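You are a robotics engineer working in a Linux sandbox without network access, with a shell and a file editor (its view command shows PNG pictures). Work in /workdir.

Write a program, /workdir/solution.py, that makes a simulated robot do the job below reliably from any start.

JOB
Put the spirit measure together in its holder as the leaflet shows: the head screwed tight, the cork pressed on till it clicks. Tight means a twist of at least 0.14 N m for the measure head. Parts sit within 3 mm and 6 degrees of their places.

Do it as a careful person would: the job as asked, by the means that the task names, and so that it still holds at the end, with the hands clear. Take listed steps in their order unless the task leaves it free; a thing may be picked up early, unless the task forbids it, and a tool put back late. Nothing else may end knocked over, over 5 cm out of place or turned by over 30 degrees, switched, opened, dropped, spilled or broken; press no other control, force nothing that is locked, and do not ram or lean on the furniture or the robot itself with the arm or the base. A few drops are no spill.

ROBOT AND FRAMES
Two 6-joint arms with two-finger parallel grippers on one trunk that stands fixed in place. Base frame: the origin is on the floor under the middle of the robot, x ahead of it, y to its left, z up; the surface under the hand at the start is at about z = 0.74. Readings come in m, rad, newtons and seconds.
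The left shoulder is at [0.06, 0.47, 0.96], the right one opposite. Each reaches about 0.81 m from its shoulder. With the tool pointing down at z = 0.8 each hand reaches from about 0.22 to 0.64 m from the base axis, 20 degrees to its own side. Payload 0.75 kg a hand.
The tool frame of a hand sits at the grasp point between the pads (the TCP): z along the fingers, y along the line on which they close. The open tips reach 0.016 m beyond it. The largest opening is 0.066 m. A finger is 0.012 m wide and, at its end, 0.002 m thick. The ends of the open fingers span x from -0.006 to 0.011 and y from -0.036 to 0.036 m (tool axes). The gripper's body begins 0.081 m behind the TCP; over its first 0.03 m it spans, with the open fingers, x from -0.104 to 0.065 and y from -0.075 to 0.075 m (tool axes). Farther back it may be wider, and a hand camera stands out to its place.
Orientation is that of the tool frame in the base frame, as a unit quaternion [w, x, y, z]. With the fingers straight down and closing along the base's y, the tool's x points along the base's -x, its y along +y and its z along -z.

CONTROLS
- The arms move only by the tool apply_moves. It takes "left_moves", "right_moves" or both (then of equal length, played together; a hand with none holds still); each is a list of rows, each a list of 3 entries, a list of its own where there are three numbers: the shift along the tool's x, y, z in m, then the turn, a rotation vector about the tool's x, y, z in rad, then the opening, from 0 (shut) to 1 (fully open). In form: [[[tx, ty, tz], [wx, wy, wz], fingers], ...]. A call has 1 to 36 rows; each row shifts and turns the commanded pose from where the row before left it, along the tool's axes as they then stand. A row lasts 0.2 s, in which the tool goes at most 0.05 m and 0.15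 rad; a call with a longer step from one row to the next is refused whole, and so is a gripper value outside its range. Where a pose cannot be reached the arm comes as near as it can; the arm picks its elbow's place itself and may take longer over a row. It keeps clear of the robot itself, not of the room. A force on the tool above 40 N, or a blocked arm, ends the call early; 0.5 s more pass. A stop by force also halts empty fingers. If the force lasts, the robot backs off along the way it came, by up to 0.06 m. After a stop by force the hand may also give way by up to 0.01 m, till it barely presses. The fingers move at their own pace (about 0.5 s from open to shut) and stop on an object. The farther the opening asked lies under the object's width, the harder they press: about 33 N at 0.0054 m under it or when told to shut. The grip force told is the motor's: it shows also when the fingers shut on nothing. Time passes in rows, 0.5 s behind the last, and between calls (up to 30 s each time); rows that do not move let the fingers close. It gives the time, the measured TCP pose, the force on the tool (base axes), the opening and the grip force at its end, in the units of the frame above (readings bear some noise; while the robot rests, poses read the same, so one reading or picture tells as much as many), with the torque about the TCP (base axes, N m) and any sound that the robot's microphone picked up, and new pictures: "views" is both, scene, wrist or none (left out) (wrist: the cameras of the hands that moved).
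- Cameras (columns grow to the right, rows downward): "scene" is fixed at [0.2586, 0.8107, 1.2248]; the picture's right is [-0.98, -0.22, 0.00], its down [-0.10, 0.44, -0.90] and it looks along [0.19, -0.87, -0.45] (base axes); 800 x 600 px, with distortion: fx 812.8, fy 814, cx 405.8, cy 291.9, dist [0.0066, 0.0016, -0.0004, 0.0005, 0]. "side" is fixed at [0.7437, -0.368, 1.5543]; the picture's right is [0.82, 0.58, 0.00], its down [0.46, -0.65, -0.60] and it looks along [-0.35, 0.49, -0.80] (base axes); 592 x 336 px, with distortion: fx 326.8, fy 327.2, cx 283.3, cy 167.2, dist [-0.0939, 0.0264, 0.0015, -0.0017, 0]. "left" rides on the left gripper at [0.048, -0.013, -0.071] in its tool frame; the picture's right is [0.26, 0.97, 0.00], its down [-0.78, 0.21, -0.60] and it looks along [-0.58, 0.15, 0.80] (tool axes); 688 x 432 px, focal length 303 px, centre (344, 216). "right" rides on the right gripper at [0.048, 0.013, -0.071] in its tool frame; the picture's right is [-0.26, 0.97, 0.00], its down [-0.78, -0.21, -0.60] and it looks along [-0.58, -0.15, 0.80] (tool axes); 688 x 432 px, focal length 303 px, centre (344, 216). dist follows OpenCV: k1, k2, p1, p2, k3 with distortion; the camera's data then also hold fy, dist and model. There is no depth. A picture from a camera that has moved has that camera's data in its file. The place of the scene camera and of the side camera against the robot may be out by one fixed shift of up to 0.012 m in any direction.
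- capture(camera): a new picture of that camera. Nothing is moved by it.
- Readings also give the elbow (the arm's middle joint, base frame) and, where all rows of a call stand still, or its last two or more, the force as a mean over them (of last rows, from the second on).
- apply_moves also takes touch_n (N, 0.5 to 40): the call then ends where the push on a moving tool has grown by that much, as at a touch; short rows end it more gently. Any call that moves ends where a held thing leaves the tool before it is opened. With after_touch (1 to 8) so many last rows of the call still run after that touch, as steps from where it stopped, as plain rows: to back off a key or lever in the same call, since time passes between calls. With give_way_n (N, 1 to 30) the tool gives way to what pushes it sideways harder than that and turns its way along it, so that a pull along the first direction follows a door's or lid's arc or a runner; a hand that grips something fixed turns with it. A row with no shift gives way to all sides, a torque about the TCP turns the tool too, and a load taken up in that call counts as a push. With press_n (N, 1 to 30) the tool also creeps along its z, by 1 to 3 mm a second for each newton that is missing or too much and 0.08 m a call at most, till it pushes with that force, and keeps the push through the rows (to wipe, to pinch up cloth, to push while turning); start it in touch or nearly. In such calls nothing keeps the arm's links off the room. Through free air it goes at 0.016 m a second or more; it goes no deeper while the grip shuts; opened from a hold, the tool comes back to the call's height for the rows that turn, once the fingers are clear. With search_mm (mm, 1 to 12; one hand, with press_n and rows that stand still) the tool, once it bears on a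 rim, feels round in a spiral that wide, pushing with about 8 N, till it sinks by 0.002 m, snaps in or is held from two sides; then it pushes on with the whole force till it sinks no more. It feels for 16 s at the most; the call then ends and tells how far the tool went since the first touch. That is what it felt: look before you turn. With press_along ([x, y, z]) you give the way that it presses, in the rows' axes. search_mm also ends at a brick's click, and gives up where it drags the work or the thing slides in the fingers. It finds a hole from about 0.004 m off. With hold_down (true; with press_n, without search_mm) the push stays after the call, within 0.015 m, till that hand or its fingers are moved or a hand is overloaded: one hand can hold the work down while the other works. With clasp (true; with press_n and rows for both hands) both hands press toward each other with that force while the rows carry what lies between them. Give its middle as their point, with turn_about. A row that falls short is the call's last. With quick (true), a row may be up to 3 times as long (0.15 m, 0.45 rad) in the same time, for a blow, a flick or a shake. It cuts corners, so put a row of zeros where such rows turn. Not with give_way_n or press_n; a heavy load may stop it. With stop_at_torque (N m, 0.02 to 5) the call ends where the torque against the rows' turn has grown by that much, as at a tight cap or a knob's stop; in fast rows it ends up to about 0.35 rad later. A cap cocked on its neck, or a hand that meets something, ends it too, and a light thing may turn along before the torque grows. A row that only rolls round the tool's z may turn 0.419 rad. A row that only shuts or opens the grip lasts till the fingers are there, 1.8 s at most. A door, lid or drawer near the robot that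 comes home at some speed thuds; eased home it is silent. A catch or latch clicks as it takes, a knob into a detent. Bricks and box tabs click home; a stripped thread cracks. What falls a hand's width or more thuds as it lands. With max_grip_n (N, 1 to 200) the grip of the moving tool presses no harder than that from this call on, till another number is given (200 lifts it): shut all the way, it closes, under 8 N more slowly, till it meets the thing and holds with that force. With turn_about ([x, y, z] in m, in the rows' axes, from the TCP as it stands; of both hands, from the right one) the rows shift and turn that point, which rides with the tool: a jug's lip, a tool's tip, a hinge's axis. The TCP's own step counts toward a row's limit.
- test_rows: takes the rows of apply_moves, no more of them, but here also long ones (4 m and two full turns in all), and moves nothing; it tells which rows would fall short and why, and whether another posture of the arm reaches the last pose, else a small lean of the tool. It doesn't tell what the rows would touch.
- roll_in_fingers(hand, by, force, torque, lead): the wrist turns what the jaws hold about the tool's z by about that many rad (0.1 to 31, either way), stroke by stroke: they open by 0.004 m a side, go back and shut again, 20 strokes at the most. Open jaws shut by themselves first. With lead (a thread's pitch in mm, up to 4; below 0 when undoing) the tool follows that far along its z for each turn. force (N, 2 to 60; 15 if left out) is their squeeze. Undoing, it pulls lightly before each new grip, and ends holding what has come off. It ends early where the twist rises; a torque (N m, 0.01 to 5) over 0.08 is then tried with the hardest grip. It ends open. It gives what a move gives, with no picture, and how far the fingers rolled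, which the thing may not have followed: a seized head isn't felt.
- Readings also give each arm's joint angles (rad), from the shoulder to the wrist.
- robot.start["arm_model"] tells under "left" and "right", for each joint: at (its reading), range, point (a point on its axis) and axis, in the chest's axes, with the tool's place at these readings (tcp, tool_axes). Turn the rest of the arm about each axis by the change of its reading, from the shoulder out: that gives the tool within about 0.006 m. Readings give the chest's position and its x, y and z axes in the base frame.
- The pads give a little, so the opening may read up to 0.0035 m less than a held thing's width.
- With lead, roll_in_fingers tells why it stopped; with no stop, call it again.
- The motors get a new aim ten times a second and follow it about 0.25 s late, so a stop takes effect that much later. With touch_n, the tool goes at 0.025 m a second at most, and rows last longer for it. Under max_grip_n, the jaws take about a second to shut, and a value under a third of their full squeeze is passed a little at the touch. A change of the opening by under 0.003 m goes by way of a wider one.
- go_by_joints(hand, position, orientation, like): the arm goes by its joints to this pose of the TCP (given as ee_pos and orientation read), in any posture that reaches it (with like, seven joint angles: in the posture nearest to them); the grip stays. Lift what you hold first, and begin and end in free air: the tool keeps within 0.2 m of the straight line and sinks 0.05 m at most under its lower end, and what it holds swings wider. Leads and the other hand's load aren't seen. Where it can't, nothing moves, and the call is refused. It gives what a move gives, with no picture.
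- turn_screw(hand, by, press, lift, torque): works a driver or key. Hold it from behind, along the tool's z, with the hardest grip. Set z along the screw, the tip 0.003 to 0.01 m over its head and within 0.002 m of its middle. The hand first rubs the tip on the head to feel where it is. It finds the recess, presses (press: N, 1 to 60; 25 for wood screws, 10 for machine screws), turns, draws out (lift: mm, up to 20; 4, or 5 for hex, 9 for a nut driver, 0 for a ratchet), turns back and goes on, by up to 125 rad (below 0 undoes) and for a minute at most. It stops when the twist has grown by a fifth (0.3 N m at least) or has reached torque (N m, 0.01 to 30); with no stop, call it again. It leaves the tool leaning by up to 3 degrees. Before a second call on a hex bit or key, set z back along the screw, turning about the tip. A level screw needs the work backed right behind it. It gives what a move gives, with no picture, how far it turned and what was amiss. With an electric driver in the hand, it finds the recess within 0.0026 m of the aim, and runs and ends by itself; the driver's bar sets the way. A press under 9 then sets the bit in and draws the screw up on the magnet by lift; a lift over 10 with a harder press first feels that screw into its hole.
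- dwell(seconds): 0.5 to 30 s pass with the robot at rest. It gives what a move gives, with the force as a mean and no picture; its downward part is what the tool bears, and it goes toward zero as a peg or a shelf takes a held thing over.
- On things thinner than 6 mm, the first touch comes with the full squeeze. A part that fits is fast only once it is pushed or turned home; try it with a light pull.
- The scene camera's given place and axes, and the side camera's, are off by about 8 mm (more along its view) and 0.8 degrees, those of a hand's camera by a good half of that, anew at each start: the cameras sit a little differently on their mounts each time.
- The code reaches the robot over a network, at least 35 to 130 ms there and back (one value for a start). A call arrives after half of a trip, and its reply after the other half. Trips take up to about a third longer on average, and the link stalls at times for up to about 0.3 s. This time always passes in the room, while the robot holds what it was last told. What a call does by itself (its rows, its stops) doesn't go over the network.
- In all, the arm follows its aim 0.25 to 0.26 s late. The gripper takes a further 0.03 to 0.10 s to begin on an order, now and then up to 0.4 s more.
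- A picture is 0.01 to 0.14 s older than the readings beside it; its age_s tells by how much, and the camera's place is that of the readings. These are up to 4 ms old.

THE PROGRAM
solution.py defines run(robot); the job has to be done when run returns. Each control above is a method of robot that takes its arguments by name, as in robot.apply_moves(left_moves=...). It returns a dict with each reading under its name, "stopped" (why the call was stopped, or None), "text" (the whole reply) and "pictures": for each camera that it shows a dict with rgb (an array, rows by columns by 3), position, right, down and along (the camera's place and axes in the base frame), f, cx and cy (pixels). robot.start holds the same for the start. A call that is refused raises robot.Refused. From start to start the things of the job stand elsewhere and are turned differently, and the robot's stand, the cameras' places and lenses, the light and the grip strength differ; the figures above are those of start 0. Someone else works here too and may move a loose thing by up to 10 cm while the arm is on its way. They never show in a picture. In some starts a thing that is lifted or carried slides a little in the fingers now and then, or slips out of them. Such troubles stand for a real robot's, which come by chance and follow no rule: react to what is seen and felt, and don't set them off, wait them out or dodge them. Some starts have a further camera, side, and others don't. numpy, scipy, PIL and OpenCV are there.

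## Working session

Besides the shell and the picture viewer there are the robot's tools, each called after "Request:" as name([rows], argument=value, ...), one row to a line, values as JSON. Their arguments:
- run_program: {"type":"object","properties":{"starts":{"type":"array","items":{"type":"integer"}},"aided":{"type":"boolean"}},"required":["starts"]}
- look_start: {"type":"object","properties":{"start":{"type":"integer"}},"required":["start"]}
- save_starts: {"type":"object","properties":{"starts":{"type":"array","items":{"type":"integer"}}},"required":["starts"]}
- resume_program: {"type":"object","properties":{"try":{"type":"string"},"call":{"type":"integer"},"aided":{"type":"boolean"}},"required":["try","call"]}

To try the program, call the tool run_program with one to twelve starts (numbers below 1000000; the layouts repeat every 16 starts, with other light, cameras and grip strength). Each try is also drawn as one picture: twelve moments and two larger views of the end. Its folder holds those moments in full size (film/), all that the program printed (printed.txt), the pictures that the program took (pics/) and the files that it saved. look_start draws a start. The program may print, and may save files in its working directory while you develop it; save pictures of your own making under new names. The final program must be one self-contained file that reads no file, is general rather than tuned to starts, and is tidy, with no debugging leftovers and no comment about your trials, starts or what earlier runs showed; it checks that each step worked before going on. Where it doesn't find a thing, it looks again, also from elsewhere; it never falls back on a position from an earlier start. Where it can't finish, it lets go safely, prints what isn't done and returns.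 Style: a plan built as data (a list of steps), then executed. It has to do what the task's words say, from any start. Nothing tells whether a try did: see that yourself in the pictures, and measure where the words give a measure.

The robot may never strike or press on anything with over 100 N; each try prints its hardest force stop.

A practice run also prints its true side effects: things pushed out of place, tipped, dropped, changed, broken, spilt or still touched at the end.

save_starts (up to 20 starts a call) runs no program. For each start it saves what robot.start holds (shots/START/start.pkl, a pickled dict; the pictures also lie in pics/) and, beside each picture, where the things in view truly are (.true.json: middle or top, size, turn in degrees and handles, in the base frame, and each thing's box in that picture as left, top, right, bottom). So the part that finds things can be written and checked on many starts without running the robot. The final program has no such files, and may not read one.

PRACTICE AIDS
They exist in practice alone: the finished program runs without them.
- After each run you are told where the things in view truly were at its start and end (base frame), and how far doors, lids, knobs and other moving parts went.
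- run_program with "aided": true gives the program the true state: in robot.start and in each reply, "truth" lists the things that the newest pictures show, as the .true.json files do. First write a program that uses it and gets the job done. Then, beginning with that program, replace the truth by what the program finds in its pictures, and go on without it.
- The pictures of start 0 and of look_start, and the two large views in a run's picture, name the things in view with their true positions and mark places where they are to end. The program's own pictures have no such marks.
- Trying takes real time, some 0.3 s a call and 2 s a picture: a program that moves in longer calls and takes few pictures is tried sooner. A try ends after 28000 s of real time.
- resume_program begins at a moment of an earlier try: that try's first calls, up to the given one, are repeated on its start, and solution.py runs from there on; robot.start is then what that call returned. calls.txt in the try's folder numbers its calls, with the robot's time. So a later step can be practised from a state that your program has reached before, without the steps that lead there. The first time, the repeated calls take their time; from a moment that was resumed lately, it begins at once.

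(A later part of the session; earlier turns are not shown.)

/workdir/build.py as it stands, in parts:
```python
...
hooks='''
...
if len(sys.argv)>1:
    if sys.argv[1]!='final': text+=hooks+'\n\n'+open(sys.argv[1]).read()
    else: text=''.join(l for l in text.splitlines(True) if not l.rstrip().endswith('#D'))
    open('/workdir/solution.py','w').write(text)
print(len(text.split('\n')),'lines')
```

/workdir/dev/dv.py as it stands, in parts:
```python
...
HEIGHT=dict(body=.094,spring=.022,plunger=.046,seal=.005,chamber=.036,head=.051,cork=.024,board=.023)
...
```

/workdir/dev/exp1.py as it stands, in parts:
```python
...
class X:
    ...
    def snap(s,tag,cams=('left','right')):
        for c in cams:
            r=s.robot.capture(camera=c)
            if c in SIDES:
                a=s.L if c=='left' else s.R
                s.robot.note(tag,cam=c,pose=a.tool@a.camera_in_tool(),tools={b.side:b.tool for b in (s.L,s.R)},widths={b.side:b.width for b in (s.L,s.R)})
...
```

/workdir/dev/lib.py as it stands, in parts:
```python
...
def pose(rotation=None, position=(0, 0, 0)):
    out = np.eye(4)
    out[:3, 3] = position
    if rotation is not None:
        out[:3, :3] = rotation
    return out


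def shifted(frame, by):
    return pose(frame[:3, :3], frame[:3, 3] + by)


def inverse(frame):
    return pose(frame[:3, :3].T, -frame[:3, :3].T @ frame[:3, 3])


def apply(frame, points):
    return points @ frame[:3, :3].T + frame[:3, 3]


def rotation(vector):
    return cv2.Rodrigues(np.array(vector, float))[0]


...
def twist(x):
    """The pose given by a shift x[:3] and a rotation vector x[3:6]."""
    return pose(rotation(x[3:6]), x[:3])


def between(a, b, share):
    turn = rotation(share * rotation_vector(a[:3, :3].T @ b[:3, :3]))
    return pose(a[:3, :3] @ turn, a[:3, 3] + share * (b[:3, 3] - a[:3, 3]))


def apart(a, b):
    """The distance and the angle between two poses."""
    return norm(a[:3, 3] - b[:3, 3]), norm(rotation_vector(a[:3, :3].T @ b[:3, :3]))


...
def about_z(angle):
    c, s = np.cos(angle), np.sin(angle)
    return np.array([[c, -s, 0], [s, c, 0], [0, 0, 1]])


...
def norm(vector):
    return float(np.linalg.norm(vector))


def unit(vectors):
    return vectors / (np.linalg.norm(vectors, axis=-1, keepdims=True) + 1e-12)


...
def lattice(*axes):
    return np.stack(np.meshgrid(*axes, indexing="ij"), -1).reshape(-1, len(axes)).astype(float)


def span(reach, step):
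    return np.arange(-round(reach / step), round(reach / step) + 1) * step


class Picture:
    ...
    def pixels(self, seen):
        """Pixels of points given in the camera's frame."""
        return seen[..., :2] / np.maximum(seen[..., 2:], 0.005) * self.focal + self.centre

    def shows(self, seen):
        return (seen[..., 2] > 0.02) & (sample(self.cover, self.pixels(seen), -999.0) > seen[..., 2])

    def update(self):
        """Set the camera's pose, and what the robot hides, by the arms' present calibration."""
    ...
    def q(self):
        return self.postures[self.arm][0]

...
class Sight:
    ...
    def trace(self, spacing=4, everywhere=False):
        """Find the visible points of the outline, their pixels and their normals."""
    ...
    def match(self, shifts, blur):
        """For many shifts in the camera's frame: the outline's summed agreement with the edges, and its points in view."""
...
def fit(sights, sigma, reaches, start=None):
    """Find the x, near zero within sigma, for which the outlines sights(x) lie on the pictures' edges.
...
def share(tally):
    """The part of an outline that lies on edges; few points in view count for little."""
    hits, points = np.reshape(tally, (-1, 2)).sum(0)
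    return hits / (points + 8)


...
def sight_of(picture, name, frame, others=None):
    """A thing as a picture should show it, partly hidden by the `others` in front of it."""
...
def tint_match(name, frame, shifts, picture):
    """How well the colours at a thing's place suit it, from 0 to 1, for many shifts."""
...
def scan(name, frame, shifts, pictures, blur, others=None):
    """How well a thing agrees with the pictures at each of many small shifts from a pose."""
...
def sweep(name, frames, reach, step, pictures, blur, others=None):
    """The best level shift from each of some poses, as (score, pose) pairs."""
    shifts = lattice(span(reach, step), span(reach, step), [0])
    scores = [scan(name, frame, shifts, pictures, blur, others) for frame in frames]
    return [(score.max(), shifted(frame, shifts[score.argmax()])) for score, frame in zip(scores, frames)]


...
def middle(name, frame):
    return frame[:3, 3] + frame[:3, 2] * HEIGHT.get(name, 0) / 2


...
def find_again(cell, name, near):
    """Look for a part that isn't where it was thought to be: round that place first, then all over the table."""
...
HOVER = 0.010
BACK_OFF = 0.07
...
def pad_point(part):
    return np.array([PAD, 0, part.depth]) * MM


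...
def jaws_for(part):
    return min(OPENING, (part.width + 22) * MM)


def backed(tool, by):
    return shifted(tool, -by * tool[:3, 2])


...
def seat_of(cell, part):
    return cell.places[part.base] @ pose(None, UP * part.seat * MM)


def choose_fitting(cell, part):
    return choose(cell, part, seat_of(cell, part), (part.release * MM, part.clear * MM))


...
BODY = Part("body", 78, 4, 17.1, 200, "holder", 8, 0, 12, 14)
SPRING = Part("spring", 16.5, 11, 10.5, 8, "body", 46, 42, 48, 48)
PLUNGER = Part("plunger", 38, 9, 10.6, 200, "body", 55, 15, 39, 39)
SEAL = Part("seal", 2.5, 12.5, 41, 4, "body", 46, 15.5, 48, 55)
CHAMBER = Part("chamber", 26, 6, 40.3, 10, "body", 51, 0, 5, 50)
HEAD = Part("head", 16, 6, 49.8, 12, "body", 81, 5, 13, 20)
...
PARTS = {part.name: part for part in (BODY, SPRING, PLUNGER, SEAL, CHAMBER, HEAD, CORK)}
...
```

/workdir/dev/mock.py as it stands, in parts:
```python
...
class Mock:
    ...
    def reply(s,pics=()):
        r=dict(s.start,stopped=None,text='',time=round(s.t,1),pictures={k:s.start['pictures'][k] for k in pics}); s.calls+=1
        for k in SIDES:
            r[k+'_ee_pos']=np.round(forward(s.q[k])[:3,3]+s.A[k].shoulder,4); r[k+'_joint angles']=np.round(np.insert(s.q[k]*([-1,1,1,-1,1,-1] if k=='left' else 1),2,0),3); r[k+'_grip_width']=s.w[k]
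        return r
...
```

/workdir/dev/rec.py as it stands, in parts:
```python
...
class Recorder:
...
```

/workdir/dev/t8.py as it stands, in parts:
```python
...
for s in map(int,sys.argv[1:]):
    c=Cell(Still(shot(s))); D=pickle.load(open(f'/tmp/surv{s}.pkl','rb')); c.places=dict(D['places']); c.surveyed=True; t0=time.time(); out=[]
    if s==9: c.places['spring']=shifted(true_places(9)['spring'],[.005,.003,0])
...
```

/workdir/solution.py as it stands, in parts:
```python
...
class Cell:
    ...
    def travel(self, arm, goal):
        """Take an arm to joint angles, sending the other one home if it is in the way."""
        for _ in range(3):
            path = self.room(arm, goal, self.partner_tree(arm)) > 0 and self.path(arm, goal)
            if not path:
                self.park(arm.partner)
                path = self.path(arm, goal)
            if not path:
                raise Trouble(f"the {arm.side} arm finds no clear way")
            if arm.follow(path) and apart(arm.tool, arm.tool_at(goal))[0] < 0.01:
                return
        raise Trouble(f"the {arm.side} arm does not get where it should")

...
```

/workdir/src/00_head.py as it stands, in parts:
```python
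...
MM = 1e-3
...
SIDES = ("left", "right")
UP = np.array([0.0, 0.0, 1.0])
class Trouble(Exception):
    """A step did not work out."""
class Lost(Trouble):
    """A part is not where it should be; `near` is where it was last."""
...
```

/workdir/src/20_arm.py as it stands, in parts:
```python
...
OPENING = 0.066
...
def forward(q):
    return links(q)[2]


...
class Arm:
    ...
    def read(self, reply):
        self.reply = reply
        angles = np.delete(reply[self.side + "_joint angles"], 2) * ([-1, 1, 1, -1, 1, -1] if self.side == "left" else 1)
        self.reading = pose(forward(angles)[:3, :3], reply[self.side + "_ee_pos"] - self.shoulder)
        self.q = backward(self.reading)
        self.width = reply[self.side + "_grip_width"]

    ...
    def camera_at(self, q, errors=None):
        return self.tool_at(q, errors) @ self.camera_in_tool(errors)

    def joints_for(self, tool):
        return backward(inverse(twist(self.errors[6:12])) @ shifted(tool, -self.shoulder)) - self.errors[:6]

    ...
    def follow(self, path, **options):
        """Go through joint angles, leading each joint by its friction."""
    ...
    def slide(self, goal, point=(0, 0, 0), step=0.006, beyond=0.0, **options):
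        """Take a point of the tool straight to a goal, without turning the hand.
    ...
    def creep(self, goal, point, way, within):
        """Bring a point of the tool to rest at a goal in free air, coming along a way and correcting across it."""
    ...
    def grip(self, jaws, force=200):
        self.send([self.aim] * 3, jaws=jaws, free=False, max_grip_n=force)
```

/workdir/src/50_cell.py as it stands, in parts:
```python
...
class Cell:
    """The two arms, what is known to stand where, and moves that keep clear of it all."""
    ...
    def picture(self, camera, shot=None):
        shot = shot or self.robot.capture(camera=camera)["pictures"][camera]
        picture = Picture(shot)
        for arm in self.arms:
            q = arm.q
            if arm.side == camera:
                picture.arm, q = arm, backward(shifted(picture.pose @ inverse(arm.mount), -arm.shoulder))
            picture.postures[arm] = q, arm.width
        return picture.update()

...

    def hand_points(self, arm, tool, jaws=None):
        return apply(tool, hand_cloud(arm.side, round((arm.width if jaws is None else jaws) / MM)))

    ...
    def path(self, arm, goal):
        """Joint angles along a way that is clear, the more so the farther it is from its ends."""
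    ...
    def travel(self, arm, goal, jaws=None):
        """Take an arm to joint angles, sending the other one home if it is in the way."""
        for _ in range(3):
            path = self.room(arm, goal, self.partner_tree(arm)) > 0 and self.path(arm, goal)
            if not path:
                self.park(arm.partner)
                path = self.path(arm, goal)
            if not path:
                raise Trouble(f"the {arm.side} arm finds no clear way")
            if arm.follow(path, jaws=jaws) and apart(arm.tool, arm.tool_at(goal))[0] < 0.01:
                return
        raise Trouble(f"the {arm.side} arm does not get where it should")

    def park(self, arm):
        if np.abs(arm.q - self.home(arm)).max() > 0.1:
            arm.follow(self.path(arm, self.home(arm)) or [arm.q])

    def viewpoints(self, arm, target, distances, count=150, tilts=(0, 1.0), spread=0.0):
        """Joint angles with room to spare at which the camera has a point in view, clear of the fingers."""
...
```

View /workdir/pics/a.png

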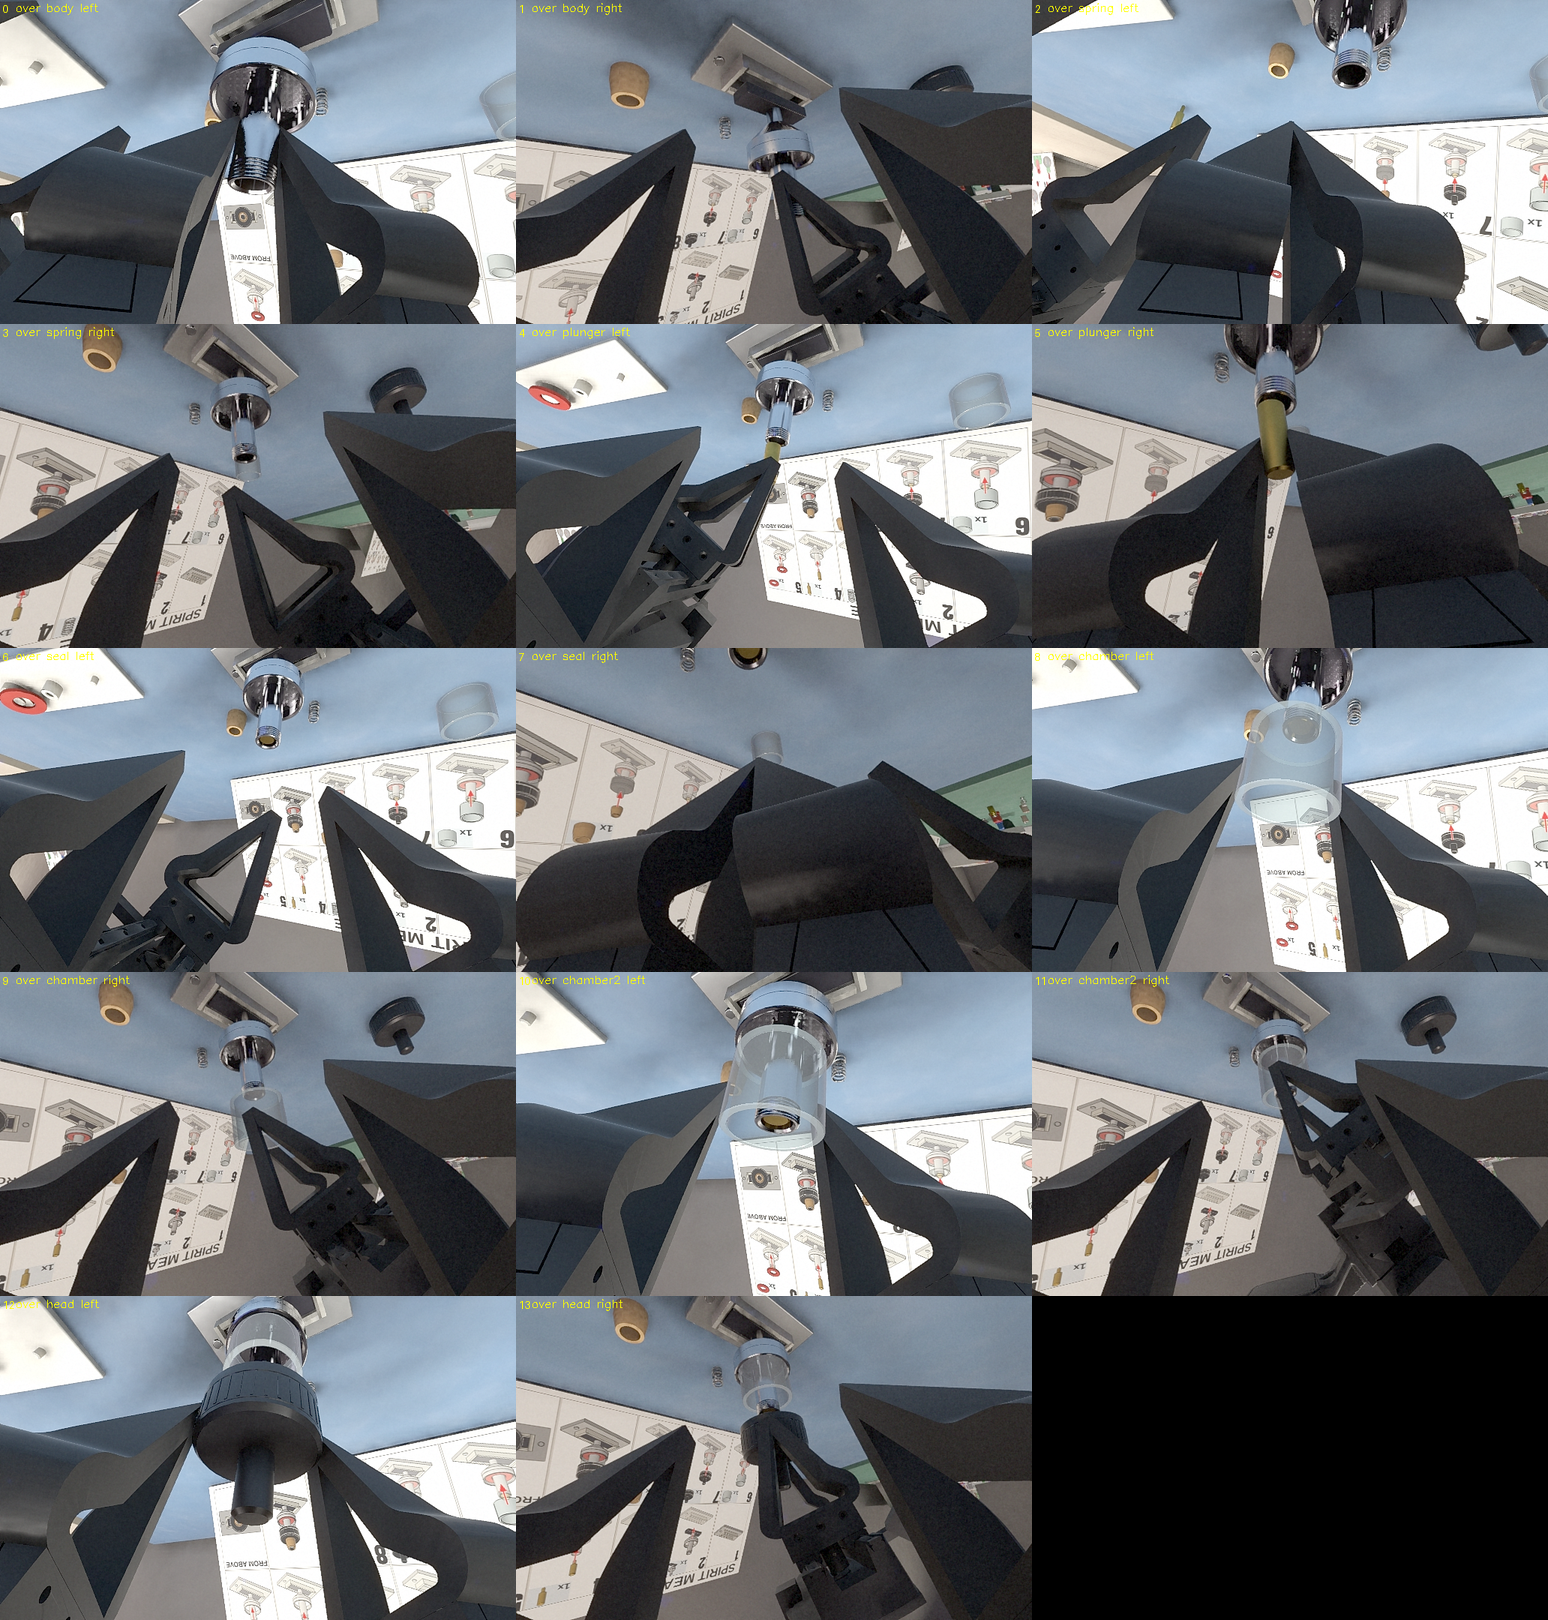

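```bash
cd /workdir; cat > src/82_watch.py <<'EOF'
# ---------------------------------------------------------------- watching the work

NUDGE = [0.001] * 3 + [0.004] * 3
SWAY = [0.0005, 0.0005, 0.0002, 0.004, 0.004, 0.004]
SHOWN = 0.3


def turned(frame, turn, centre=None):
    """A pose turned by a rotation vector in the room's axes, about a point or else about its own origin."""
    centre = frame[:3, 3] if centre is None else centre
    return pose(rotation(turn) @ frame[:3, :3], centre + rotation(turn) @ (frame[:3, 3] - centre))


def lean_of(frame):
    return float(np.arccos(np.clip(frame[2, 2], -1, 1)))


def sight_up(cell, arm, name, reach):
    """Correct a loose part's place by a picture from the hand that is about to take it."""
    picture, frame = cell.picture(arm.side), cell.places[name]
    keep("sight_up", cell, name=name, pictures=[picture], reach=reach)  #D
    turns = span(0.15, 0.05) if name == "body" or lean_of(frame) > 0.5 else [0]
    frames = [turned(frame, UP * turn) for turn in turns]
    start = max(sweep(name, frames, reach, 0.001, [picture], 2.0, cell.places), key=lambda pair: pair[0])[1]

    def moved(x):
        return shifted(turned(start, UP * x[3]), x[:3])

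    x, _, tally = fit(lambda x: [sight_of(picture, name, moved(x), cell.places)],
                      [0.002, 0.002, 0.0007, 0.05 if len(turns) > 1 else 1e-4], [5, 4, 3, 2])
    score = share(tally) * min(1, 0.5 + np.mean(tint_match(name, moved(x), np.zeros((1, 3)), picture)))
    log("  sight", name, round(score, 2), tally[0].round(), np.round((moved(x) - frame)[:3, 3] * 1e3, 1))  #D
    if score < SHOWN:
        raise Lost(name, frame[:3, 3])
    cell.places[name] = moved(x)


def lined_up(picture, anchors, others):
    """The picture, with its camera shifted so that the anchors show where they are known to be."""
    shifts = lattice(span(0.003, 0.0005), span(0.003, 0.0005), [0])
    agreement = np.zeros(len(shifts))
    for name, frame in anchors.items():
        sight = sight_of(picture, name, frame, others).trace()
        agreement += sight.match(shifts, 1.5)[0] if len(sight.points) else 0
    best = shifts[np.argmax(agreement * (1 - 0.1 * (shifts ** 2).sum(1) / 0.003 ** 2))]
    other = copy.copy(picture)
    other.pose = picture.pose @ pose(None, -best)
    return other


def observe(cell, name, guesses, shifts, pictures):
    """The pose of a part at the assembly, starting from the best of some guesses and shifts, and how well it shows.

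    The body may have moved in the holder and each camera may be slightly off, so all is fitted together.
    """
    keep("observe", cell, name=name, guesses=guesses, shifts=shifts, pictures=pictures)  #D
    built = {other: cell.places[other] for other in cell.built if other != name}
    anchors = {other: frame for other, frame in built.items() if other in ("holder", "body", "head")}
    solid = {other: frame for other, frame in {**built, name: guesses[0]}.items() if other != "spring"}
    pictures = [lined_up(picture, anchors, solid) for picture in pictures]
    scores = np.array([scan(name, guess, shifts, pictures, 2.0, solid) for guess in guesses])
    scores *= 1 - 0.1 * (shifts ** 2).sum(1) / (shifts ** 2).sum(1).max()
    scores *= 1 - 0.1 * np.array([[apart(guess, guesses[0])[1]] for guess in guesses])
    i, j = np.unravel_index(scores.argmax(), scores.shape)
    start, centre = shifted(guesses[i], shifts[j]), middle(name, guesses[i])

    def frames(x):
        sway = built.get("body", np.eye(4)) @ twist(x[6:12]) @ inverse(built.get("body", np.eye(4)))
        moved = {other: frame if other == "holder" else sway @ frame for other, frame in built.items()}
        return {**moved, name: shifted(turned(start, start[:3, :3] @ x[3:6], centre), x[:3])}

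    def sights(x):
        places, found = frames(x), []
        for picture, nudge in zip(pictures, x[12:].reshape(-1, 7)):
            view = copy.copy(picture)
            view.pose = shifted(turned(picture.pose, nudge[3:6], centre), nudge[:3])
            nearer = shifted(places[name], (centre - view.pose[:3, 3]) * nudge[6])
            hiders = {other: places[other] for other in solid}
            found += [sight_of(view, name, nearer, hiders)] + [sight_of(view, other, places[other], hiders) for other in anchors]
        return found

    sigma = [0.002] * 3 + [0.03, 0.03, 0.03 if name == "body" else 1e-4] + SWAY + (NUDGE + [0.01]) * len(pictures)
    x, information, tally = fit(sights, sigma, [4, 3, 3, 2, 2])
    keep("overlay", cell, name=name, sights=sights(x))  #D
    places, own = frames(x), tally[::len(anchors) + 1]
    log("  observe", name, "tally", tally.round().astype(int).tolist(), "from guess", np.round((places[name] - guesses[0])[:3, 3] * 1e3, 1),  #D
        "axis", places[name][:2, 2].round(3), "sway", np.round(x[6:9] * 1e3, 1), "sd", np.round(np.sqrt(np.diag(np.linalg.inv(information)))[:3] * 1e3, 2))  #D
    frame = places.pop(name)
    cell.places.update(places)
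    return frame, share(own)


def watch(cell, arm, name, frame):
    """Take the other hand to where its camera adds the most to this one's view of a part."""
    observer, target = arm.partner, frame[:3, 3] + frame[:3, 2] * HEIGHT[name] / 4
    across = unit(np.cross(target - arm.camera_at(arm.q)[:3, 3], UP))

    def worth(q):
        view = copy.copy(observer.view)
        view.cover, view.postures = view.cover.copy(), {arm: (arm.q, arm.width), observer: (q, OPENING)}
        sight = sight_of(view.update(), name, frame, {other: cell.places[other] for other in cell.built}).trace()
        moves = view.pixels(sight.seen + MM * np.cross(across, UP) @ view.pose[:3, :3]) - sight.pixels
        return ((moves * sight.normals).sum(1) ** 2).sum() * (1 + (across @ unit(target - view.pose[:3, 3])) ** 2)

    options = list(cell.viewpoints(observer, target, (0.17, 0.33), 400, (0.3, 1.3)))
    options = sorted(options, key=lambda q: norm(observer.camera_at(q)[:3, 3] - target))[:25]
    if not options:
        raise Trouble(f"the {observer.side} hand cannot watch the {name}")
    cell.travel(observer, max(options, key=worth), OPENING)
    log("  watch", len(options), np.round(observer.camera_at(observer.q)[:3, 3] - target, 2), "own", np.round(arm.camera_at(arm.q)[:3, 3] - target, 2))  #D


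def measure_load(cell, arm, slid=0.008, leant=0.3):
    """See how the part sits in the hand, at the assembly; it may have slid and leant that far."""
    tool, name = arm.tool, arm.load
    pads = apply(tool, pad_point(PARTS[name]))
    guesses = [turned(tool @ arm.held, tool[:3, 1] * lean, pads) for lean in sorted(span(leant, 0.06), key=abs)]
    shifts = lattice(span(slid, 0.001), span(0.002, 0.001), span(slid, 0.001)) @ tool[:3, :3].T
    frame, score = observe(cell, name, guesses, shifts, [cell.picture(side) for side in SIDES])
    if score > SHOWN:
        arm.held = inverse(tool) @ frame
    return score > SHOWN


def measure_seated(cell, part):
    """See how a part that was let go sits in the assembly; gives its pose, or None if it doesn't show there."""
    seat = seat_of(cell, part)
    guess = pose(cell.places[part.name][:3, :3] if part.name == "body" else seat[:3, :3], seat[:3, 3])
    shifts = lattice(span(0.002, 0.001), span(0.002, 0.001), np.arange(-12, part.mouth + 3) * MM)
    frame, score = observe(cell, part.name, [guess], shifts, [cell.picture(side) for side in SIDES])
    return frame if score > SHOWN else None
EOF
cat > src/85_actions.py <<'EOF'
# ---------------------------------------------------------------- taking and putting

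def take(cell, part, choice):
    """Go up to a part along the fingers, grip it and lift it."""
    arm, name, pads = choice.arm, part.name, pad_point(part)
    cell.park(arm.partner)
    cell.travel(arm, arm.joints_for(backed(cell.places[name] @ choice.grasp, BACK_OFF)), jaws_for(part))
    sight_up(cell, arm, name, 0.010)
    arm.follow([arm.joints_for(backed(cell.places[name] @ choice.grasp, back)) for back in (0.056, 0.042, 0.03)])
    sight_up(cell, arm, name, 0.003)
    tool = cell.places[name] @ choice.grasp
    arrived = arm.creep(apply(tool, pads), pads, tool[:3, 2], 0.6 * MM)
    if arrived:
        held = inverse(arm.tool) @ cell.places[name]
        arm.grip(0, part.squeeze)
    log("  grip", name, arrived, arm.width, arm.reply[arm.side + "_grip_force"])  #D
    if not arrived or abs(arm.width - part.width * MM) > 0.003:
        withdraw(arm, part)
        raise Lost(name, cell.places[name][:3, 3])
    arm.load, arm.load_width = name, arm.width
    arm.held = shifted(held, [0, -apply(held, UP * part.grip * MM)[1], 0])
    del cell.places[name]
    arm.slide(arm.tool[:3, 3] + UP * 0.035, step=0.008)


def withdraw(arm, part):
    """Open the hand and draw it back along the fingers."""
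    arm.load = None
    arm.grip(jaws_for(part))
    arm.slide(backed(arm.tool, BACK_OFF)[:3, 3], step=0.012)


def upright_tool(arm, goal):
    """The tool's pose that has the held part at a goal; a round part is turned no more than it takes to stand it up."""
    now = arm.tool @ arm.held
    if arm.load != "body":
        goal = pose(rotation(np.cross(now[:3, 2], goal[:3, 2])) @ now[:3, :3], goal[:3, 3])
    return goal @ inverse(arm.held)


def line_up(cell, arm, part, turn, height):
    """Hold the part square over its seat, at some height."""
    for _ in range(4):
        if not measure_load(cell, arm):
            raise Trouble(f"the {part.name} is not to be made out in the hand")
        tool = upright_tool(arm, shifted(seat_of(cell, part) @ pose(about_z(turn)), UP * height))
        distance, angle = apart(arm.tool, tool)
        if distance < 0.005 and angle < 0.035:
            return
        arm.follow([arm.joints_for(between(arm.tool, tool, share)) for share in (0.5, 1)])


def lower(cell, arm, part, height):
    """Let the held part straight down to a height over its seat; gives how far it stays above that."""
    goal, end = seat_of(cell, part)[:3, 3] + UP * height, arm.held[:3, 3]
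    for beyond in (0, 0.003):
        arm.slide(goal, end, step=0.003, beyond=beyond, free=False)
        miss = apply(arm.tool, end) - goal
        log("  lower", round(height * 1e3, 1), np.round(miss * 1e3, 1), arm.reply[arm.side + "_contact_force"])  #D
        if miss[2] < 1.5 * MM:
            break
    return miss[2]


def insert(cell, part, choice):
    """Carry the held part to the assembly and put it in, down to where it is let go."""
    arm, hover = choice.arm, part.clear * MM + HOVER
    goal = shifted(seat_of(cell, part) @ pose(about_z(choice.turn)), UP * hover)
    cell.travel(arm, arm.joints_for(goal @ inverse(arm.held)))
    watch(cell, arm, part.name, goal)
    line_up(cell, arm, part, choice.turn, hover)
    for attempt in range(5):
        if attempt or part.clear > part.mouth + 3:
            arm.creep(seat_of(cell, part)[:3, 3] + UP * (part.mouth + 6) * MM, arm.held[:3, 3], -UP, 0.5 * MM)
            measure_load(cell, arm, 0.003, 0.12)
        arm.creep(seat_of(cell, part)[:3, 3] + UP * (part.mouth + 2.5) * MM, arm.held[:3, 3], -UP, 0.3 * MM)
        if lower(cell, arm, part, part.release * MM) < 2.5 * MM:
            return
    raise Trouble(f"the {part.name} does not go in")


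def fit_part(cell, part):
    choice = choose_fitting(cell, part)
    if choice is None:
        raise Trouble(f"the {part.name} cannot be reached")
    arm = choice.arm
    log("fit", part.name, arm.side, round(choice.cost, 2), "tilt", round(np.arccos(-choice.grasp[2, 2]), 2), "t", arm.reply["time"])  #D
    take(cell, part, choice)
    insert(cell, part, choice)
    measure_load(cell, arm, 0.003, 0.12)  #D
    cell.places[part.name] = arm.tool @ arm.held
    log("  in", np.round((inverse(seat_of(cell, part)) @ cell.places[part.name])[:3, 3] * 1e3, 1))  #D
    withdraw(arm, part)
    frame = measure_seated(cell, part)
    log("  seated", None if frame is None else np.round((inverse(seat_of(cell, part)) @ frame)[:3, 3] * 1e3, 1))  #D
    cell.places[part.name] = frame if part.name in ("body", "head") and frame is not None else seat_of(cell, part)
    cell.built.append(part.name)
EOF
cat > dev/hooks.py <<'EOF'
# ---- dev hooks (text is appended to the program)
import sys,time,os,pickle,traceback; sys.path.insert(0,'/workdir/dev')
import rec,snap
np.set_printoptions(precision=4,suppress=True,linewidth=250)
_LOG=[None]; _K=[0]
def log(*a):
    if _LOG[0] is None: _LOG[0]=open('log.txt','w')
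    print(*a,file=_LOG[0],flush=True)
def keep(tag,cell,**kw):
    if tag=='overlay': return
    _K[0]+=1; os.makedirs('keep',exist_ok=True)
    snap.dump(dict(kw,cell=cell,n=getattr(cell.robot,'n',0),time=cell.arms[0].reply['time']),f"keep/{_K[0]:03d}_{tag}_{kw.get('name','')}.pkl")
def begin(robot,source=None):
    """a fresh cell, or the checkpoint of an earlier try"""
    t=robot.start['time']; robot=rec.Recorder(robot)
    if t<1: return Cell(robot),0
    D=snap.checkpoint(t,robot.start,globals()); cell=D['cell']; cell.robot=robot
    for a in cell.arms: a.robot=robot; a.read(robot.start)
    return cell,D['step']
def checkpoint(cell,step):
    cell.arms[0].read(cell.robot.dwell(seconds=0.5)); cell.arms[1].read(cell.arms[0].reply); r=cell.arms[0].reply
    keep('check',cell,name=str(step),step=step); log('CHECK step',step,'call',cell.robot.n,'t',r['time'],'cpu',round(time.process_time()))
EOF
cat > dev/snap.py <<'EOF'
"""dev only: light pickles of the program's state"""
import pickle,glob,cv2,numpy as np,sys,io
def _make(cls): return _G[0][cls].__new__(_G[0][cls])
_G=[None]
def _setpic(o,st):
    o.__dict__.update(st); o.image=cv2.imdecode(st['image'],-1).astype(np.float32)/64; o.cover=cv2.imdecode(st['cover'],-1).astype(np.float32)/7000; o.cover[o.cover>8.9]=9; o.maps={}
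def _set(o,st): o.__dict__.update(st)
class P(pickle.Pickler):
    def reducer_override(s,o):
        n=type(o).__name__
        if isinstance(o,type) or n not in ('Picture','Arm','Cell','Choice','Part'): return NotImplemented
        st=dict(o.__dict__)
        if n=='Picture':
            st['image']=cv2.imencode('.png',(np.round(o.image*4)*16).astype(np.uint16))[1]; st['cover']=cv2.imencode('.png',(o.cover*7000).astype(np.uint16))[1]; st['maps']={}
            return _make,(n,),st,None,None,_setpic
        if 'robot' in st: st['robot']=None
        if n=='Arm':
            st['reply']={k:v for k,v in o.reply.items() if k not in('pictures','truth')}
            if not s.full: st['view']=None
        return _make,(n,),st,None,None,_set
def dump(o,f):
    with open(f,'wb') as h: p=P(h); p.full='check' in f; p.dump(o)
def load(f,G=None):
    if G is None:
        import lib; G=vars(lib)
    _G[0]=G
    return pickle.load(open(f,'rb'))
def checkpoint(t,start,G):
    import re
    for lg in sorted(glob.glob('/workdir/runs/*/log.txt'),reverse=True):
        for m in re.finditer(r'CHECK step (\d+) call \d+ t ([\d.]+)',open(lg).read()):
            if abs(float(m[2])-t)<.5:
                D=load(glob.glob(lg[:-7]+f'keep/*_check_{m[1]}.pkl')[-1],G)
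                if all(np.linalg.norm(np.subtract(D['cell'].arms[0].reply[k+'_ee_pos'],start[k+'_ee_pos']))<.004 for k in('left','right')): return D
    raise SystemExit('no checkpoint')
EOF
cat > dev/tail2.py <<'EOF'
def run(robot):
    cell,first=begin(robot)
    steps=[(survey,)]+[(fit_part,p) for p in (BODY,SPRING,PLUNGER,SEAL,CHAMBER,HEAD)]
    try:
        for k,(f,*a) in enumerate(steps):
            if k<first: continue
            if k>first: checkpoint(cell,k)
            for attempt in range(3):
                try: f(cell,*a); break
                except Lost as e: log('LOST',e.name); find_again(cell,e.name,e.near)
        checkpoint(cell,len(steps))
    except Exception as e: log(traceback.format_exc()); print('FAIL',k,repr(e))
    for c in ('scene',): cell.robot.capture(camera=c)
    print('t',cell.arms[0].reply['time'],'cpu',round(time.process_time()))
EOF
python - <<'EOF'
s=open('/workdir/build.py').read()
s=s.replace("text+=hooks+'\\n\\n'+open(sys.argv[1]).read()","text+='\\n\\n'+open('/workdir/dev/hooks.py').read()+'\\n\\n'+open(sys.argv[1]).read()")
open('/workdir/build.py','w').write(s)
s=open('/workdir/src/50_cell.py').read()
s=s.replace("round((arm.width if jaws is None else jaws) / MM)","round(max(arm.width, arm.jaws) / MM)").replace("def hand_points(self, arm, tool, jaws=None):","def hand_points(self, arm, tool):")
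s=s.replace('''is in the way."""
        for _ in range(3):''','''is in the way."""
        arm.jaws = arm.jaws if jaws is None else jaws
        for _ in range(3):''').replace("arm.follow(path, jaws=jaws)","arm.follow(path)")
open('/workdir/src/50_cell.py','w').write(s)
EOF
cat build.py; python build.py dev/tail2.py
cat > dev/t9.py <<'EOF'
from dv import *
import mock,sys,os,snap
sys.path.insert(0,'/workdir'); import solution as S
os.makedirs('/tmp/m',exist_ok=True); os.chdir('/tmp/m')
s=int(sys.argv[1]); m=mock.Mock(s); D=pickle.load(open(f'/tmp/surv{s}.pkl','rb'))
cap=m.capture
def capture(camera):
    r=cap(camera)
    if camera in SIDES:
        T=shifted(forward(m.q[camera]),m.A[camera].shoulder)@m.A[camera].mount
        r['pictures']={camera:dict(r['pictures'][camera],position=T[:3,3],right=T[:3,0],down=T[:3,1],along=T[:3,2])}
    return r
m.capture=capture; m.dwell=lambda seconds:m.reply()
am=m.apply_moves; W=[0]
def apply_moves(**kw):
    am(**kw)
    for k in SIDES: m.w[k]=max(m.w[k],W[0])
    return m.reply()
m.apply_moves=apply_moves
def survey(cell):
    cell.places=dict(D['places']); cell.surveyed=True
    for a,e in zip(cell.arms,D['errors']): a.errors=e; a.view=cell.picture(a.side)
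S.survey=survey; S.SHOWN=-1
su,ob=S.sight_up,S.observe
def sight_up(cell,arm,name,reach):
    p=cell.places[name]; su(cell,arm,name,reach); cell.places[name]=p; W[0]=S.PARTS[name].width*MM
def observe(cell,name,guesses,shifts,pictures):
    P=dict(cell.places); t=time.time(); ob(cell,name,guesses,shifts,pictures); S.log('  cpu',round(time.time()-t,1)); cell.places=P; return guesses[0],1
S.sight_up,S.observe=sight_up,observe
S.run(m); print(m.calls,m.rows)
EOF
cd dev; time python t9.py 0; cut -c1-200 /tmp/m/log.txt | head -70
```

```text
import glob,sys,re
parts=[open(f).read().strip('\n') for f in sorted(glob.glob('/workdir/src/*.py'))]
text='\n\n\n'.join(parts)+'\n'
hooks='''

def log(*a): pass
def keep(*a,**k): pass
'''
open('/workdir/dev/lib.py','w').write(text+hooks)
if len(sys.argv)>1:
    if sys.argv[1]!='final': text+='\n\n'+open('/workdir/dev/hooks.py').read()+'\n\n'+open(sys.argv[1]).read()
    else: text=''.join(l for l in text.splitlines(True) if not l.rstrip().endswith('#D'))
    open('/workdir/solution.py','w').write(text)
print(len(text.split('\n')),'lines')
1560 lines
t 209.0 cpu 23
276 745
CHECK step 1 call 3 t 0 cpu 1
fit body left 0.11 tilt 0.23 t 0
  sight body 0.12 [ 26. 212.] [ 9.  -0.1  0.1]
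  sight body 0.07 [ 17. 253.] [ 4.  -3.5  0. ]
  creep [ 0.   0.1 -0.1]
  grip body True 0.0171 0.0
  watch 25 [-0.02 -0.21  0.02] own [-0.07  0.01  0.13]
  observe body tally [[20, 190], [19, 323], [12, 173], [12, 232]] from guess [ 27.8 -11.   10.4] axis [-0.283  0.103] sway [0. 0. 0.] sd [0.41 0.42 0.43]
  cpu 0.4
  observe body tally [[21, 192], [23, 339], [17, 169], [13, 232]] from guess [ 27.5 -11.6  12.8] axis [-0.276  0.113] sway [0. 0. 0.] sd [0.4  0.44 0.43]
  cpu 0.4
  creep [-0.1 -0.1  0. ]
  lower 0.0 [-0.  -0.   0.1] [-0.6, -0.6, -0.6]
  observe body tally [[19, 245], [16, 251], [17, 207], [10, 184]] from guess [-0.3 -1.8  1.7] axis [-0.05   0.021] sway [0. 0. 0.] sd [0.32 0.4  0.42]
  cpu 0.2
  in [-0.  -0.   0.1]
  observe body tally [[22, 220], [13, 213], [27, 239], [10, 185]] from guess [ 2.2 -3.6  2.2] axis [0.007 0.015] sway [0. 0. 0.] sd [0.29 0.45 0.42]
  cpu 0.2
  seated [0. 0. 0.]
CHECK step 2 call 30 t 29.0 cpu 4
fit spring left 0.92 tilt 0.85 t 29.0
  sight spring 0.19 [10. 46.] [-0.3 -6.4  0.1]
  sight spring 0.09 [ 9. 62.] [ 1.  -4.6  0.4]
  creep [-0.  -0.1  0. ]
  grip spring True 0.0105 0.0
  watch 25 [ 0.05 -0.2   0.01] own [-0.1  -0.01  0.03]
  observe spring tally [[8, 61], [0, 0], [14, 108], [1, 23], [0, 0], [5, 84]] from guess [-3.5  3.2 -3.3] axis [ 0.302 -0.   ] sway [-0.1  0.  -0. ] sd [0.84 0.78 0.43]
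  cpu 0.3
  observe spring tally [[6, 59], [0, 0], [14, 130], [2, 21], [0, 0], [4, 85]] from guess [-3.5  1.6 -1.8] axis [ 0.061 -0.002] sway [ 0.  0. -0.] sd [1.01 0.64 0.42]
  cpu 0.3
  creep [ 0.   0.1 -0.1]
  lower 42.0 [ 0.4 -1.4  1.3] [-0.6, -0.6, -0.6]
  observe spring tally [[3, 53], [0, 3], [15, 175], [0, 13], [0, 0], [4, 85]] from guess [0.8 1.7 4. ] axis [-0.06 -0.  ] sway [0.1 0.2 0. ] sd [1.27 0.72 0.45]
  cpu 0.2
  in [ 0.5 -1.4 43.3]
  observe spring tally [[0, 0], [1, 20], [14, 155], [0, 0], [0, 0], [4, 85]] from guess [ -2.  -2. -12.] axis [-0.001 -0.   ] sway [0.1 0.1 0. ] sd [2. 2. 2.]
  cpu 0.1
  seated [0. 0. 0.]
CHECK step 3 call 57 t 66.2 cpu 7
fit plunger right 0.31 tilt 0.73 t 66.2
  sight plunger 0.03 [ 3. 51.] [ 0.5  8.1 -0.1]
  sight plunger 0.03 [ 4. 65.] [-3.  3.  0.]
  creep [ 0.  -0.1 -0. ]
  grip plunger True 0.0106 0.1
  watch 25 [-0.06  0.2   0.04] own [-0.07 -0.04  0.07]
  observe plunger tally [[4, 31], [0, 0], [7, 87], [10, 57], [0, 0], [2, 42]] from guess [-4.2 -6.7  6.1] axis [0.227 0.172] sway [-0.1 -0.1  0. ] sd [0.65 0.68 0.46]
  cpu 0.3
  observe plunger tally [[4, 26], [0, 0], [7, 88], [8, 73], [0, 0], [5, 57]] from guess [-9.8 -8.1 10.7] axis [0.226 0.182] sway [0. 0. 0.] sd [0.59 0.61 0.61]
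  cpu 0.3
  creep [-0.2  0.1 -0.1]
  lower 15.0 [ 1.  -0.7 -0. ] [-0.1, -0.2, -1.4]
  observe plunger tally [[0, 4], [0, 0], [4, 79], [6, 35], [0, 0], [10, 138]] from guess [-3.1 -3.6  3.9] axis [0.101 0.07 ] sway [ 0. -0.  0.] sd [1.26 0.83 0.68]
  cpu 0.2
  in [ 1.  -0.7 15. ]
  observe plunger tally [[10, 36], [0, 0], [9, 83], [4, 40], [0, 3], [6, 111]] from guess [-2.4 -1.3 27.4] axis [-0.011 -0.009] sway [ 0.1 -0.   0. ] sd [0.93 1.01 0.49]
  cpu 0.2
  seated [0. 0. 0.]
CHECK step 4 call 84 t 98.8 cpu 10
fit seal right 0.54 tilt 0.73 t 98.8
  sight seal 0.04 [ 10. 127.] [ 9.3 -9.9 -0. ]
  sight seal 0.03 [  9. 155.] [ 3.   2.1 -0.2]
  creep [ 0.  0. -0.]
  grip seal True 0.041 0.1
  watch 25 [0.07 0.19 0.09] own [-0.08 -0.04  0.04]
  observe seal tally [[15, 78], [0, 7], [11, 106], [16, 155], [0, 0], [6, 109]] from guess [ 3.4  5.4 -5.7] axis [0.242 0.174] sway [-0. -0.  0.] sd [0.63 0.69 0.34]
  cpu 0.4
  observe seal tally [[23, 85], [0, 7], [8, 103], [20, 155], [0, 0], [5, 112]] from guess [ 7.2  2.  -2.9] axis [0.224 0.181] sway [ 0.1  0.2 -0. ] sd [0.61 0.71 0.34]
  cpu 0.4
  creep [-0.  0.  0.]
  observe seal tally [[15, 77], [0, 7], [7, 92], [10, 169], [0, 4], [11, 164]] from guess [ 3.1 -0.5  1.9] axis [0.092 0.066] sway [ 0.1  0.1 -0. ] sd [0.63 0.68 0.35]
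real	0m23.239s
user	0m22.744s
sys	0m0.620s
```

Request:
run_program(starts=[0,2,3,6,7,10])

```text
start 0: the program ran to its end; ended at 243 s after 159 calls; force stops 0; side effects: measure body is still touched; measure body does not stay where it was left; picture: runs/013_start0/film.png
truly, at the start (base frame, m): measure body middle [0.409, 0.341, 0.787], turned -67.0 degrees; measure spring middle [0.558, 0.085, 0.751], turned 25.0 degrees; brass plunger middle [0.582, -0.217, 0.763], turned -53.0 degrees; red seal middle [0.395, -0.237, 0.76], turned -103.0 degrees; clear chamber middle [0.614, 0.22, 0.758], turned -66.0 degrees; measure head middle [0.389, 0.236, 0.765], turned 154.0 degrees; tapered cork middle [0.536, -0.01, 0.752], turned 179.0 degrees; draining board middle [0.409, -0.177, 0.751], turned -103.0 degrees
truly, at the end (base frame, m): measure body middle [0.498, 0.075, 0.807], turned -99.0 degrees; measure spring middle [0.558, 0.085, 0.751], turned 25.0 degrees; brass plunger middle [0.582, -0.217, 0.763], turned -53.0 degrees; red seal middle [0.395, -0.237, 0.76], turned -103.0 degrees; clear chamber middle [0.614, 0.22, 0.758], turned -66.0 degrees; measure head middle [0.389, 0.236, 0.765], turned 154.0 degrees; tapered cork middle [0.536, -0.01, 0.752], turned 179.0 degrees; draining board middle [0.409, -0.177, 0.751], turned -103.0 degrees; leaflet middle [0.78, 0.072, 0.873], turned -92.0 degrees
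FAIL 1 Trouble('the body does not go in')
t 242.3 cpu 45

start 2: the program ran to its end; ended at 536 s after 389 calls; force stops 0; side effects: none; picture: runs/013_start2/film.png
truly, at the start (base frame, m): measure body middle [0.568, 0.023, 0.787], turned 73.0 degrees; measure spring middle [0.504, -0.106, 0.751], turned -142.0 degrees; brass plunger middle [0.527, -0.163, 0.763], turned 119.0 degrees; red seal middle [0.49, -0.378, 0.76], turned -102.0 degrees; clear chamber middle [0.444, 0.097, 0.758], turned -155.0 degrees; measure head middle [0.523, 0.163, 0.765], turned -102.0 degrees; tapered cork middle [0.376, 0.043, 0.752], turned 144.0 degrees; draining board middle [0.503, -0.317, 0.751], turned -102.0 degrees
truly, at the end (base frame, m): measure body middle [0.48, -0.02, 0.795], turned 90.0 degrees; measure spring middle [0.48, -0.02, 0.805], turned -150.0 degrees; brass plunger middle [0.48, -0.019, 0.825], turned 161.0 degrees; red seal middle [0.464, -0.015, 0.815], turned -102.0 degrees; clear chamber middle [0.444, 0.097, 0.758], turned -155.0 degrees; measure head middle [0.523, 0.163, 0.765], turned -102.0 degrees; tapered cork middle [0.376, 0.043, 0.752], turned 144.0 degrees; draining board middle [0.504, -0.317, 0.751], turned -101.0 degrees; leaflet middle [0.75, -0.041, 0.873], turned -93.0 degrees
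FAIL 4 Trouble('the seal is not to be seen')
t 534.9 cpu 69

start 3: the program ran to its end; ended at 336 s after 233 calls; force stops 0; side effects: measure spring is still touched; picture: runs/013_start3/film.png
truly, at the start (base frame, m): measure body middle [0.432, 0.109, 0.787], turned -108.0 degrees; measure spring middle [0.538, -0.068, 0.751], turned 67.0 degrees; brass plunger middle [0.438, -0.173, 0.763], turned -84.0 degrees; red seal middle [0.623, -0.265, 0.76], turned -86.0 degrees; clear chamber middle [0.479, 0.424, 0.758], turned -39.0 degrees; measure head middle [0.64, 0.358, 0.765], turned -75.0 degrees; tapered cork middle [0.419, -0.071, 0.752], turned -63.0 degrees; draining board middle [0.619, -0.203, 0.751], turned -86.0 degrees
truly, at the end (base frame, m): measure body middle [0.53, 0.029, 0.795], turned -90.0 degrees; measure spring middle [0.541, 0.039, 0.852], turned 47.0 degrees; brass plunger middle [0.438, -0.173, 0.763], turned -84.0 degrees; red seal middle [0.623, -0.265, 0.76], turned -86.0 degrees; clear chamber middle [0.479, 0.424, 0.758], turned -39.0 degrees; measure head middle [0.64, 0.358, 0.765], turned -75.0 degrees; tapered cork middle [0.419, -0.071, 0.752], turned -63.0 degrees; draining board middle [0.619, -0.203, 0.751], turned -86.0 degrees; leaflet middle [0.794, -0.083, 0.873], turned -95.0 degrees
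FAIL 2 Trouble('the spring does not go in')
t 335.8 cpu 52

start 6: the program ran to its end; ended at 530 s after 332 calls; force stops 0; side effects: none; picture: runs/013_start6/film.png
truly, at the start (base frame, m): measure body middle [0.449, 0.253, 0.787], turned -38.0 degrees; measure spring middle [0.547, -0.142, 0.751], turned -3.0 degrees; brass plunger middle [0.471, -0.157, 0.763], turned -91.0 degrees; red seal middle [0.377, -0.226, 0.76], turned -89.0 degrees; clear chamber middle [0.303, 0.133, 0.758], turned 9.0 degrees; measure head middle [0.415, 0.08, 0.765], turned 4.0 degrees; tapered cork middle [0.525, -0.227, 0.752], turned 90.0 degrees; draining board middle [0.376, -0.164, 0.751], turned -89.0 degrees
truly, at the end (base frame, m): measure body middle [0.48, -0.019, 0.795], turned -90.0 degrees; measure spring middle [0.571, -0.016, 0.746], turned -105.0 degrees; brass plunger middle [0.481, -0.019, 0.817], turned -33.0 degrees; red seal middle [0.479, -0.019, 0.796], turned -152.0 degrees; clear chamber middle [0.384, 0.151, 0.761], turned -75.0 degrees; measure head middle [0.415, 0.08, 0.765], turned 4.0 degrees; tapered cork middle [0.525, -0.227, 0.752], turned 90.0 degrees; draining board middle [0.375, -0.165, 0.751], turned -89.0 degrees
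FAIL 5 Trouble('the chamber cannot be reached')
t 525.1 cpu 76

start 7: the program ran to its end; ended at 729 s after 488 calls; force stops 0; side effects: none; picture: runs/013_start7/film.png
truly, at the start (base frame, m): measure body middle [0.588, 0.241, 0.787], turned -169.0 degrees; measure spring middle [0.615, 0.086, 0.751], turned -48.0 degrees; brass plunger middle [0.502, -0.272, 0.763], turned 57.0 degrees; red seal middle [0.451, -0.167, 0.76], turned -99.0 degrees; clear chamber middle [0.362, 0.137, 0.758], turned -48.0 degrees; measure head middle [0.664, 0.353, 0.765], turned -145.0 degrees; tapered cork middle [0.576, -0.177, 0.752], turned -10.0 degrees; draining board middle [0.461, -0.106, 0.751], turned -99.0 degrees
truly, at the end (base frame, m): measure body middle [0.48, 0.079, 0.795], turned 90.0 degrees; measure spring middle [0.479, 0.079, 0.805], turned -48.0 degrees; brass plunger middle [0.48, 0.079, 0.825], turned 36.0 degrees; red seal middle [0.48, 0.078, 0.796], turned -120.0 degrees; clear chamber middle [0.48, 0.079, 0.817], turned 0.0 degrees; measure head middle [0.48, 0.079, 0.859], turned 159.0 degrees; tapered cork middle [0.576, -0.177, 0.752], turned -10.0 degrees; draining board middle [0.461, -0.106, 0.751], turned -99.0 degrees; leaflet middle [0.761, -0.006, 0.873], turned -97.0 degrees
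t 728.9 cpu 81

start 10: the program ran to its end; ended at 300 s after 199 calls; force stops 0; side effects: measure body is still touched; picture: runs/013_start10/film.png
truly, at the start (base frame, m): measure body middle [0.413, -0.148, 0.787], turned 80.0 degrees; measure spring middle [0.501, -0.059, 0.751], turned -102.0 degrees; brass plunger middle [0.354, -0.153, 0.763], turned -39.0 degrees; red seal middle [0.56, -0.249, 0.76], turned -74.0 degrees; clear chamber middle [0.387, 0.336, 0.758], turned -172.0 degrees; measure head middle [0.409, 0.146, 0.765], turned -131.0 degrees; tapered cork middle [0.421, -0.215, 0.752], turned -70.0 degrees; draining board middle [0.543, -0.189, 0.751], turned -74.0 degrees
truly, at the end (base frame, m): measure body middle [0.483, 0.034, 0.807], turned 93.0 degrees; measure spring middle [0.501, -0.059, 0.751], turned -102.0 degrees; brass plunger middle [0.354, -0.153, 0.763], turned -39.0 degrees; red seal middle [0.56, -0.249, 0.76], turned -74.0 degrees; clear chamber middle [0.387, 0.336, 0.758], turned -172.0 degrees; measure head middle [0.409, 0.146, 0.765], turned -131.0 degrees; tapered cork middle [0.421, -0.215, 0.752], turned -70.0 degrees; draining board middle [0.543, -0.189, 0.751], turned -74.0 degrees; leaflet middle [0.739, -0.02, 0.873], turned -94.0 degrees
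FAIL 1 Trouble('the body does not go in')
t 299.5 cpu 50
```

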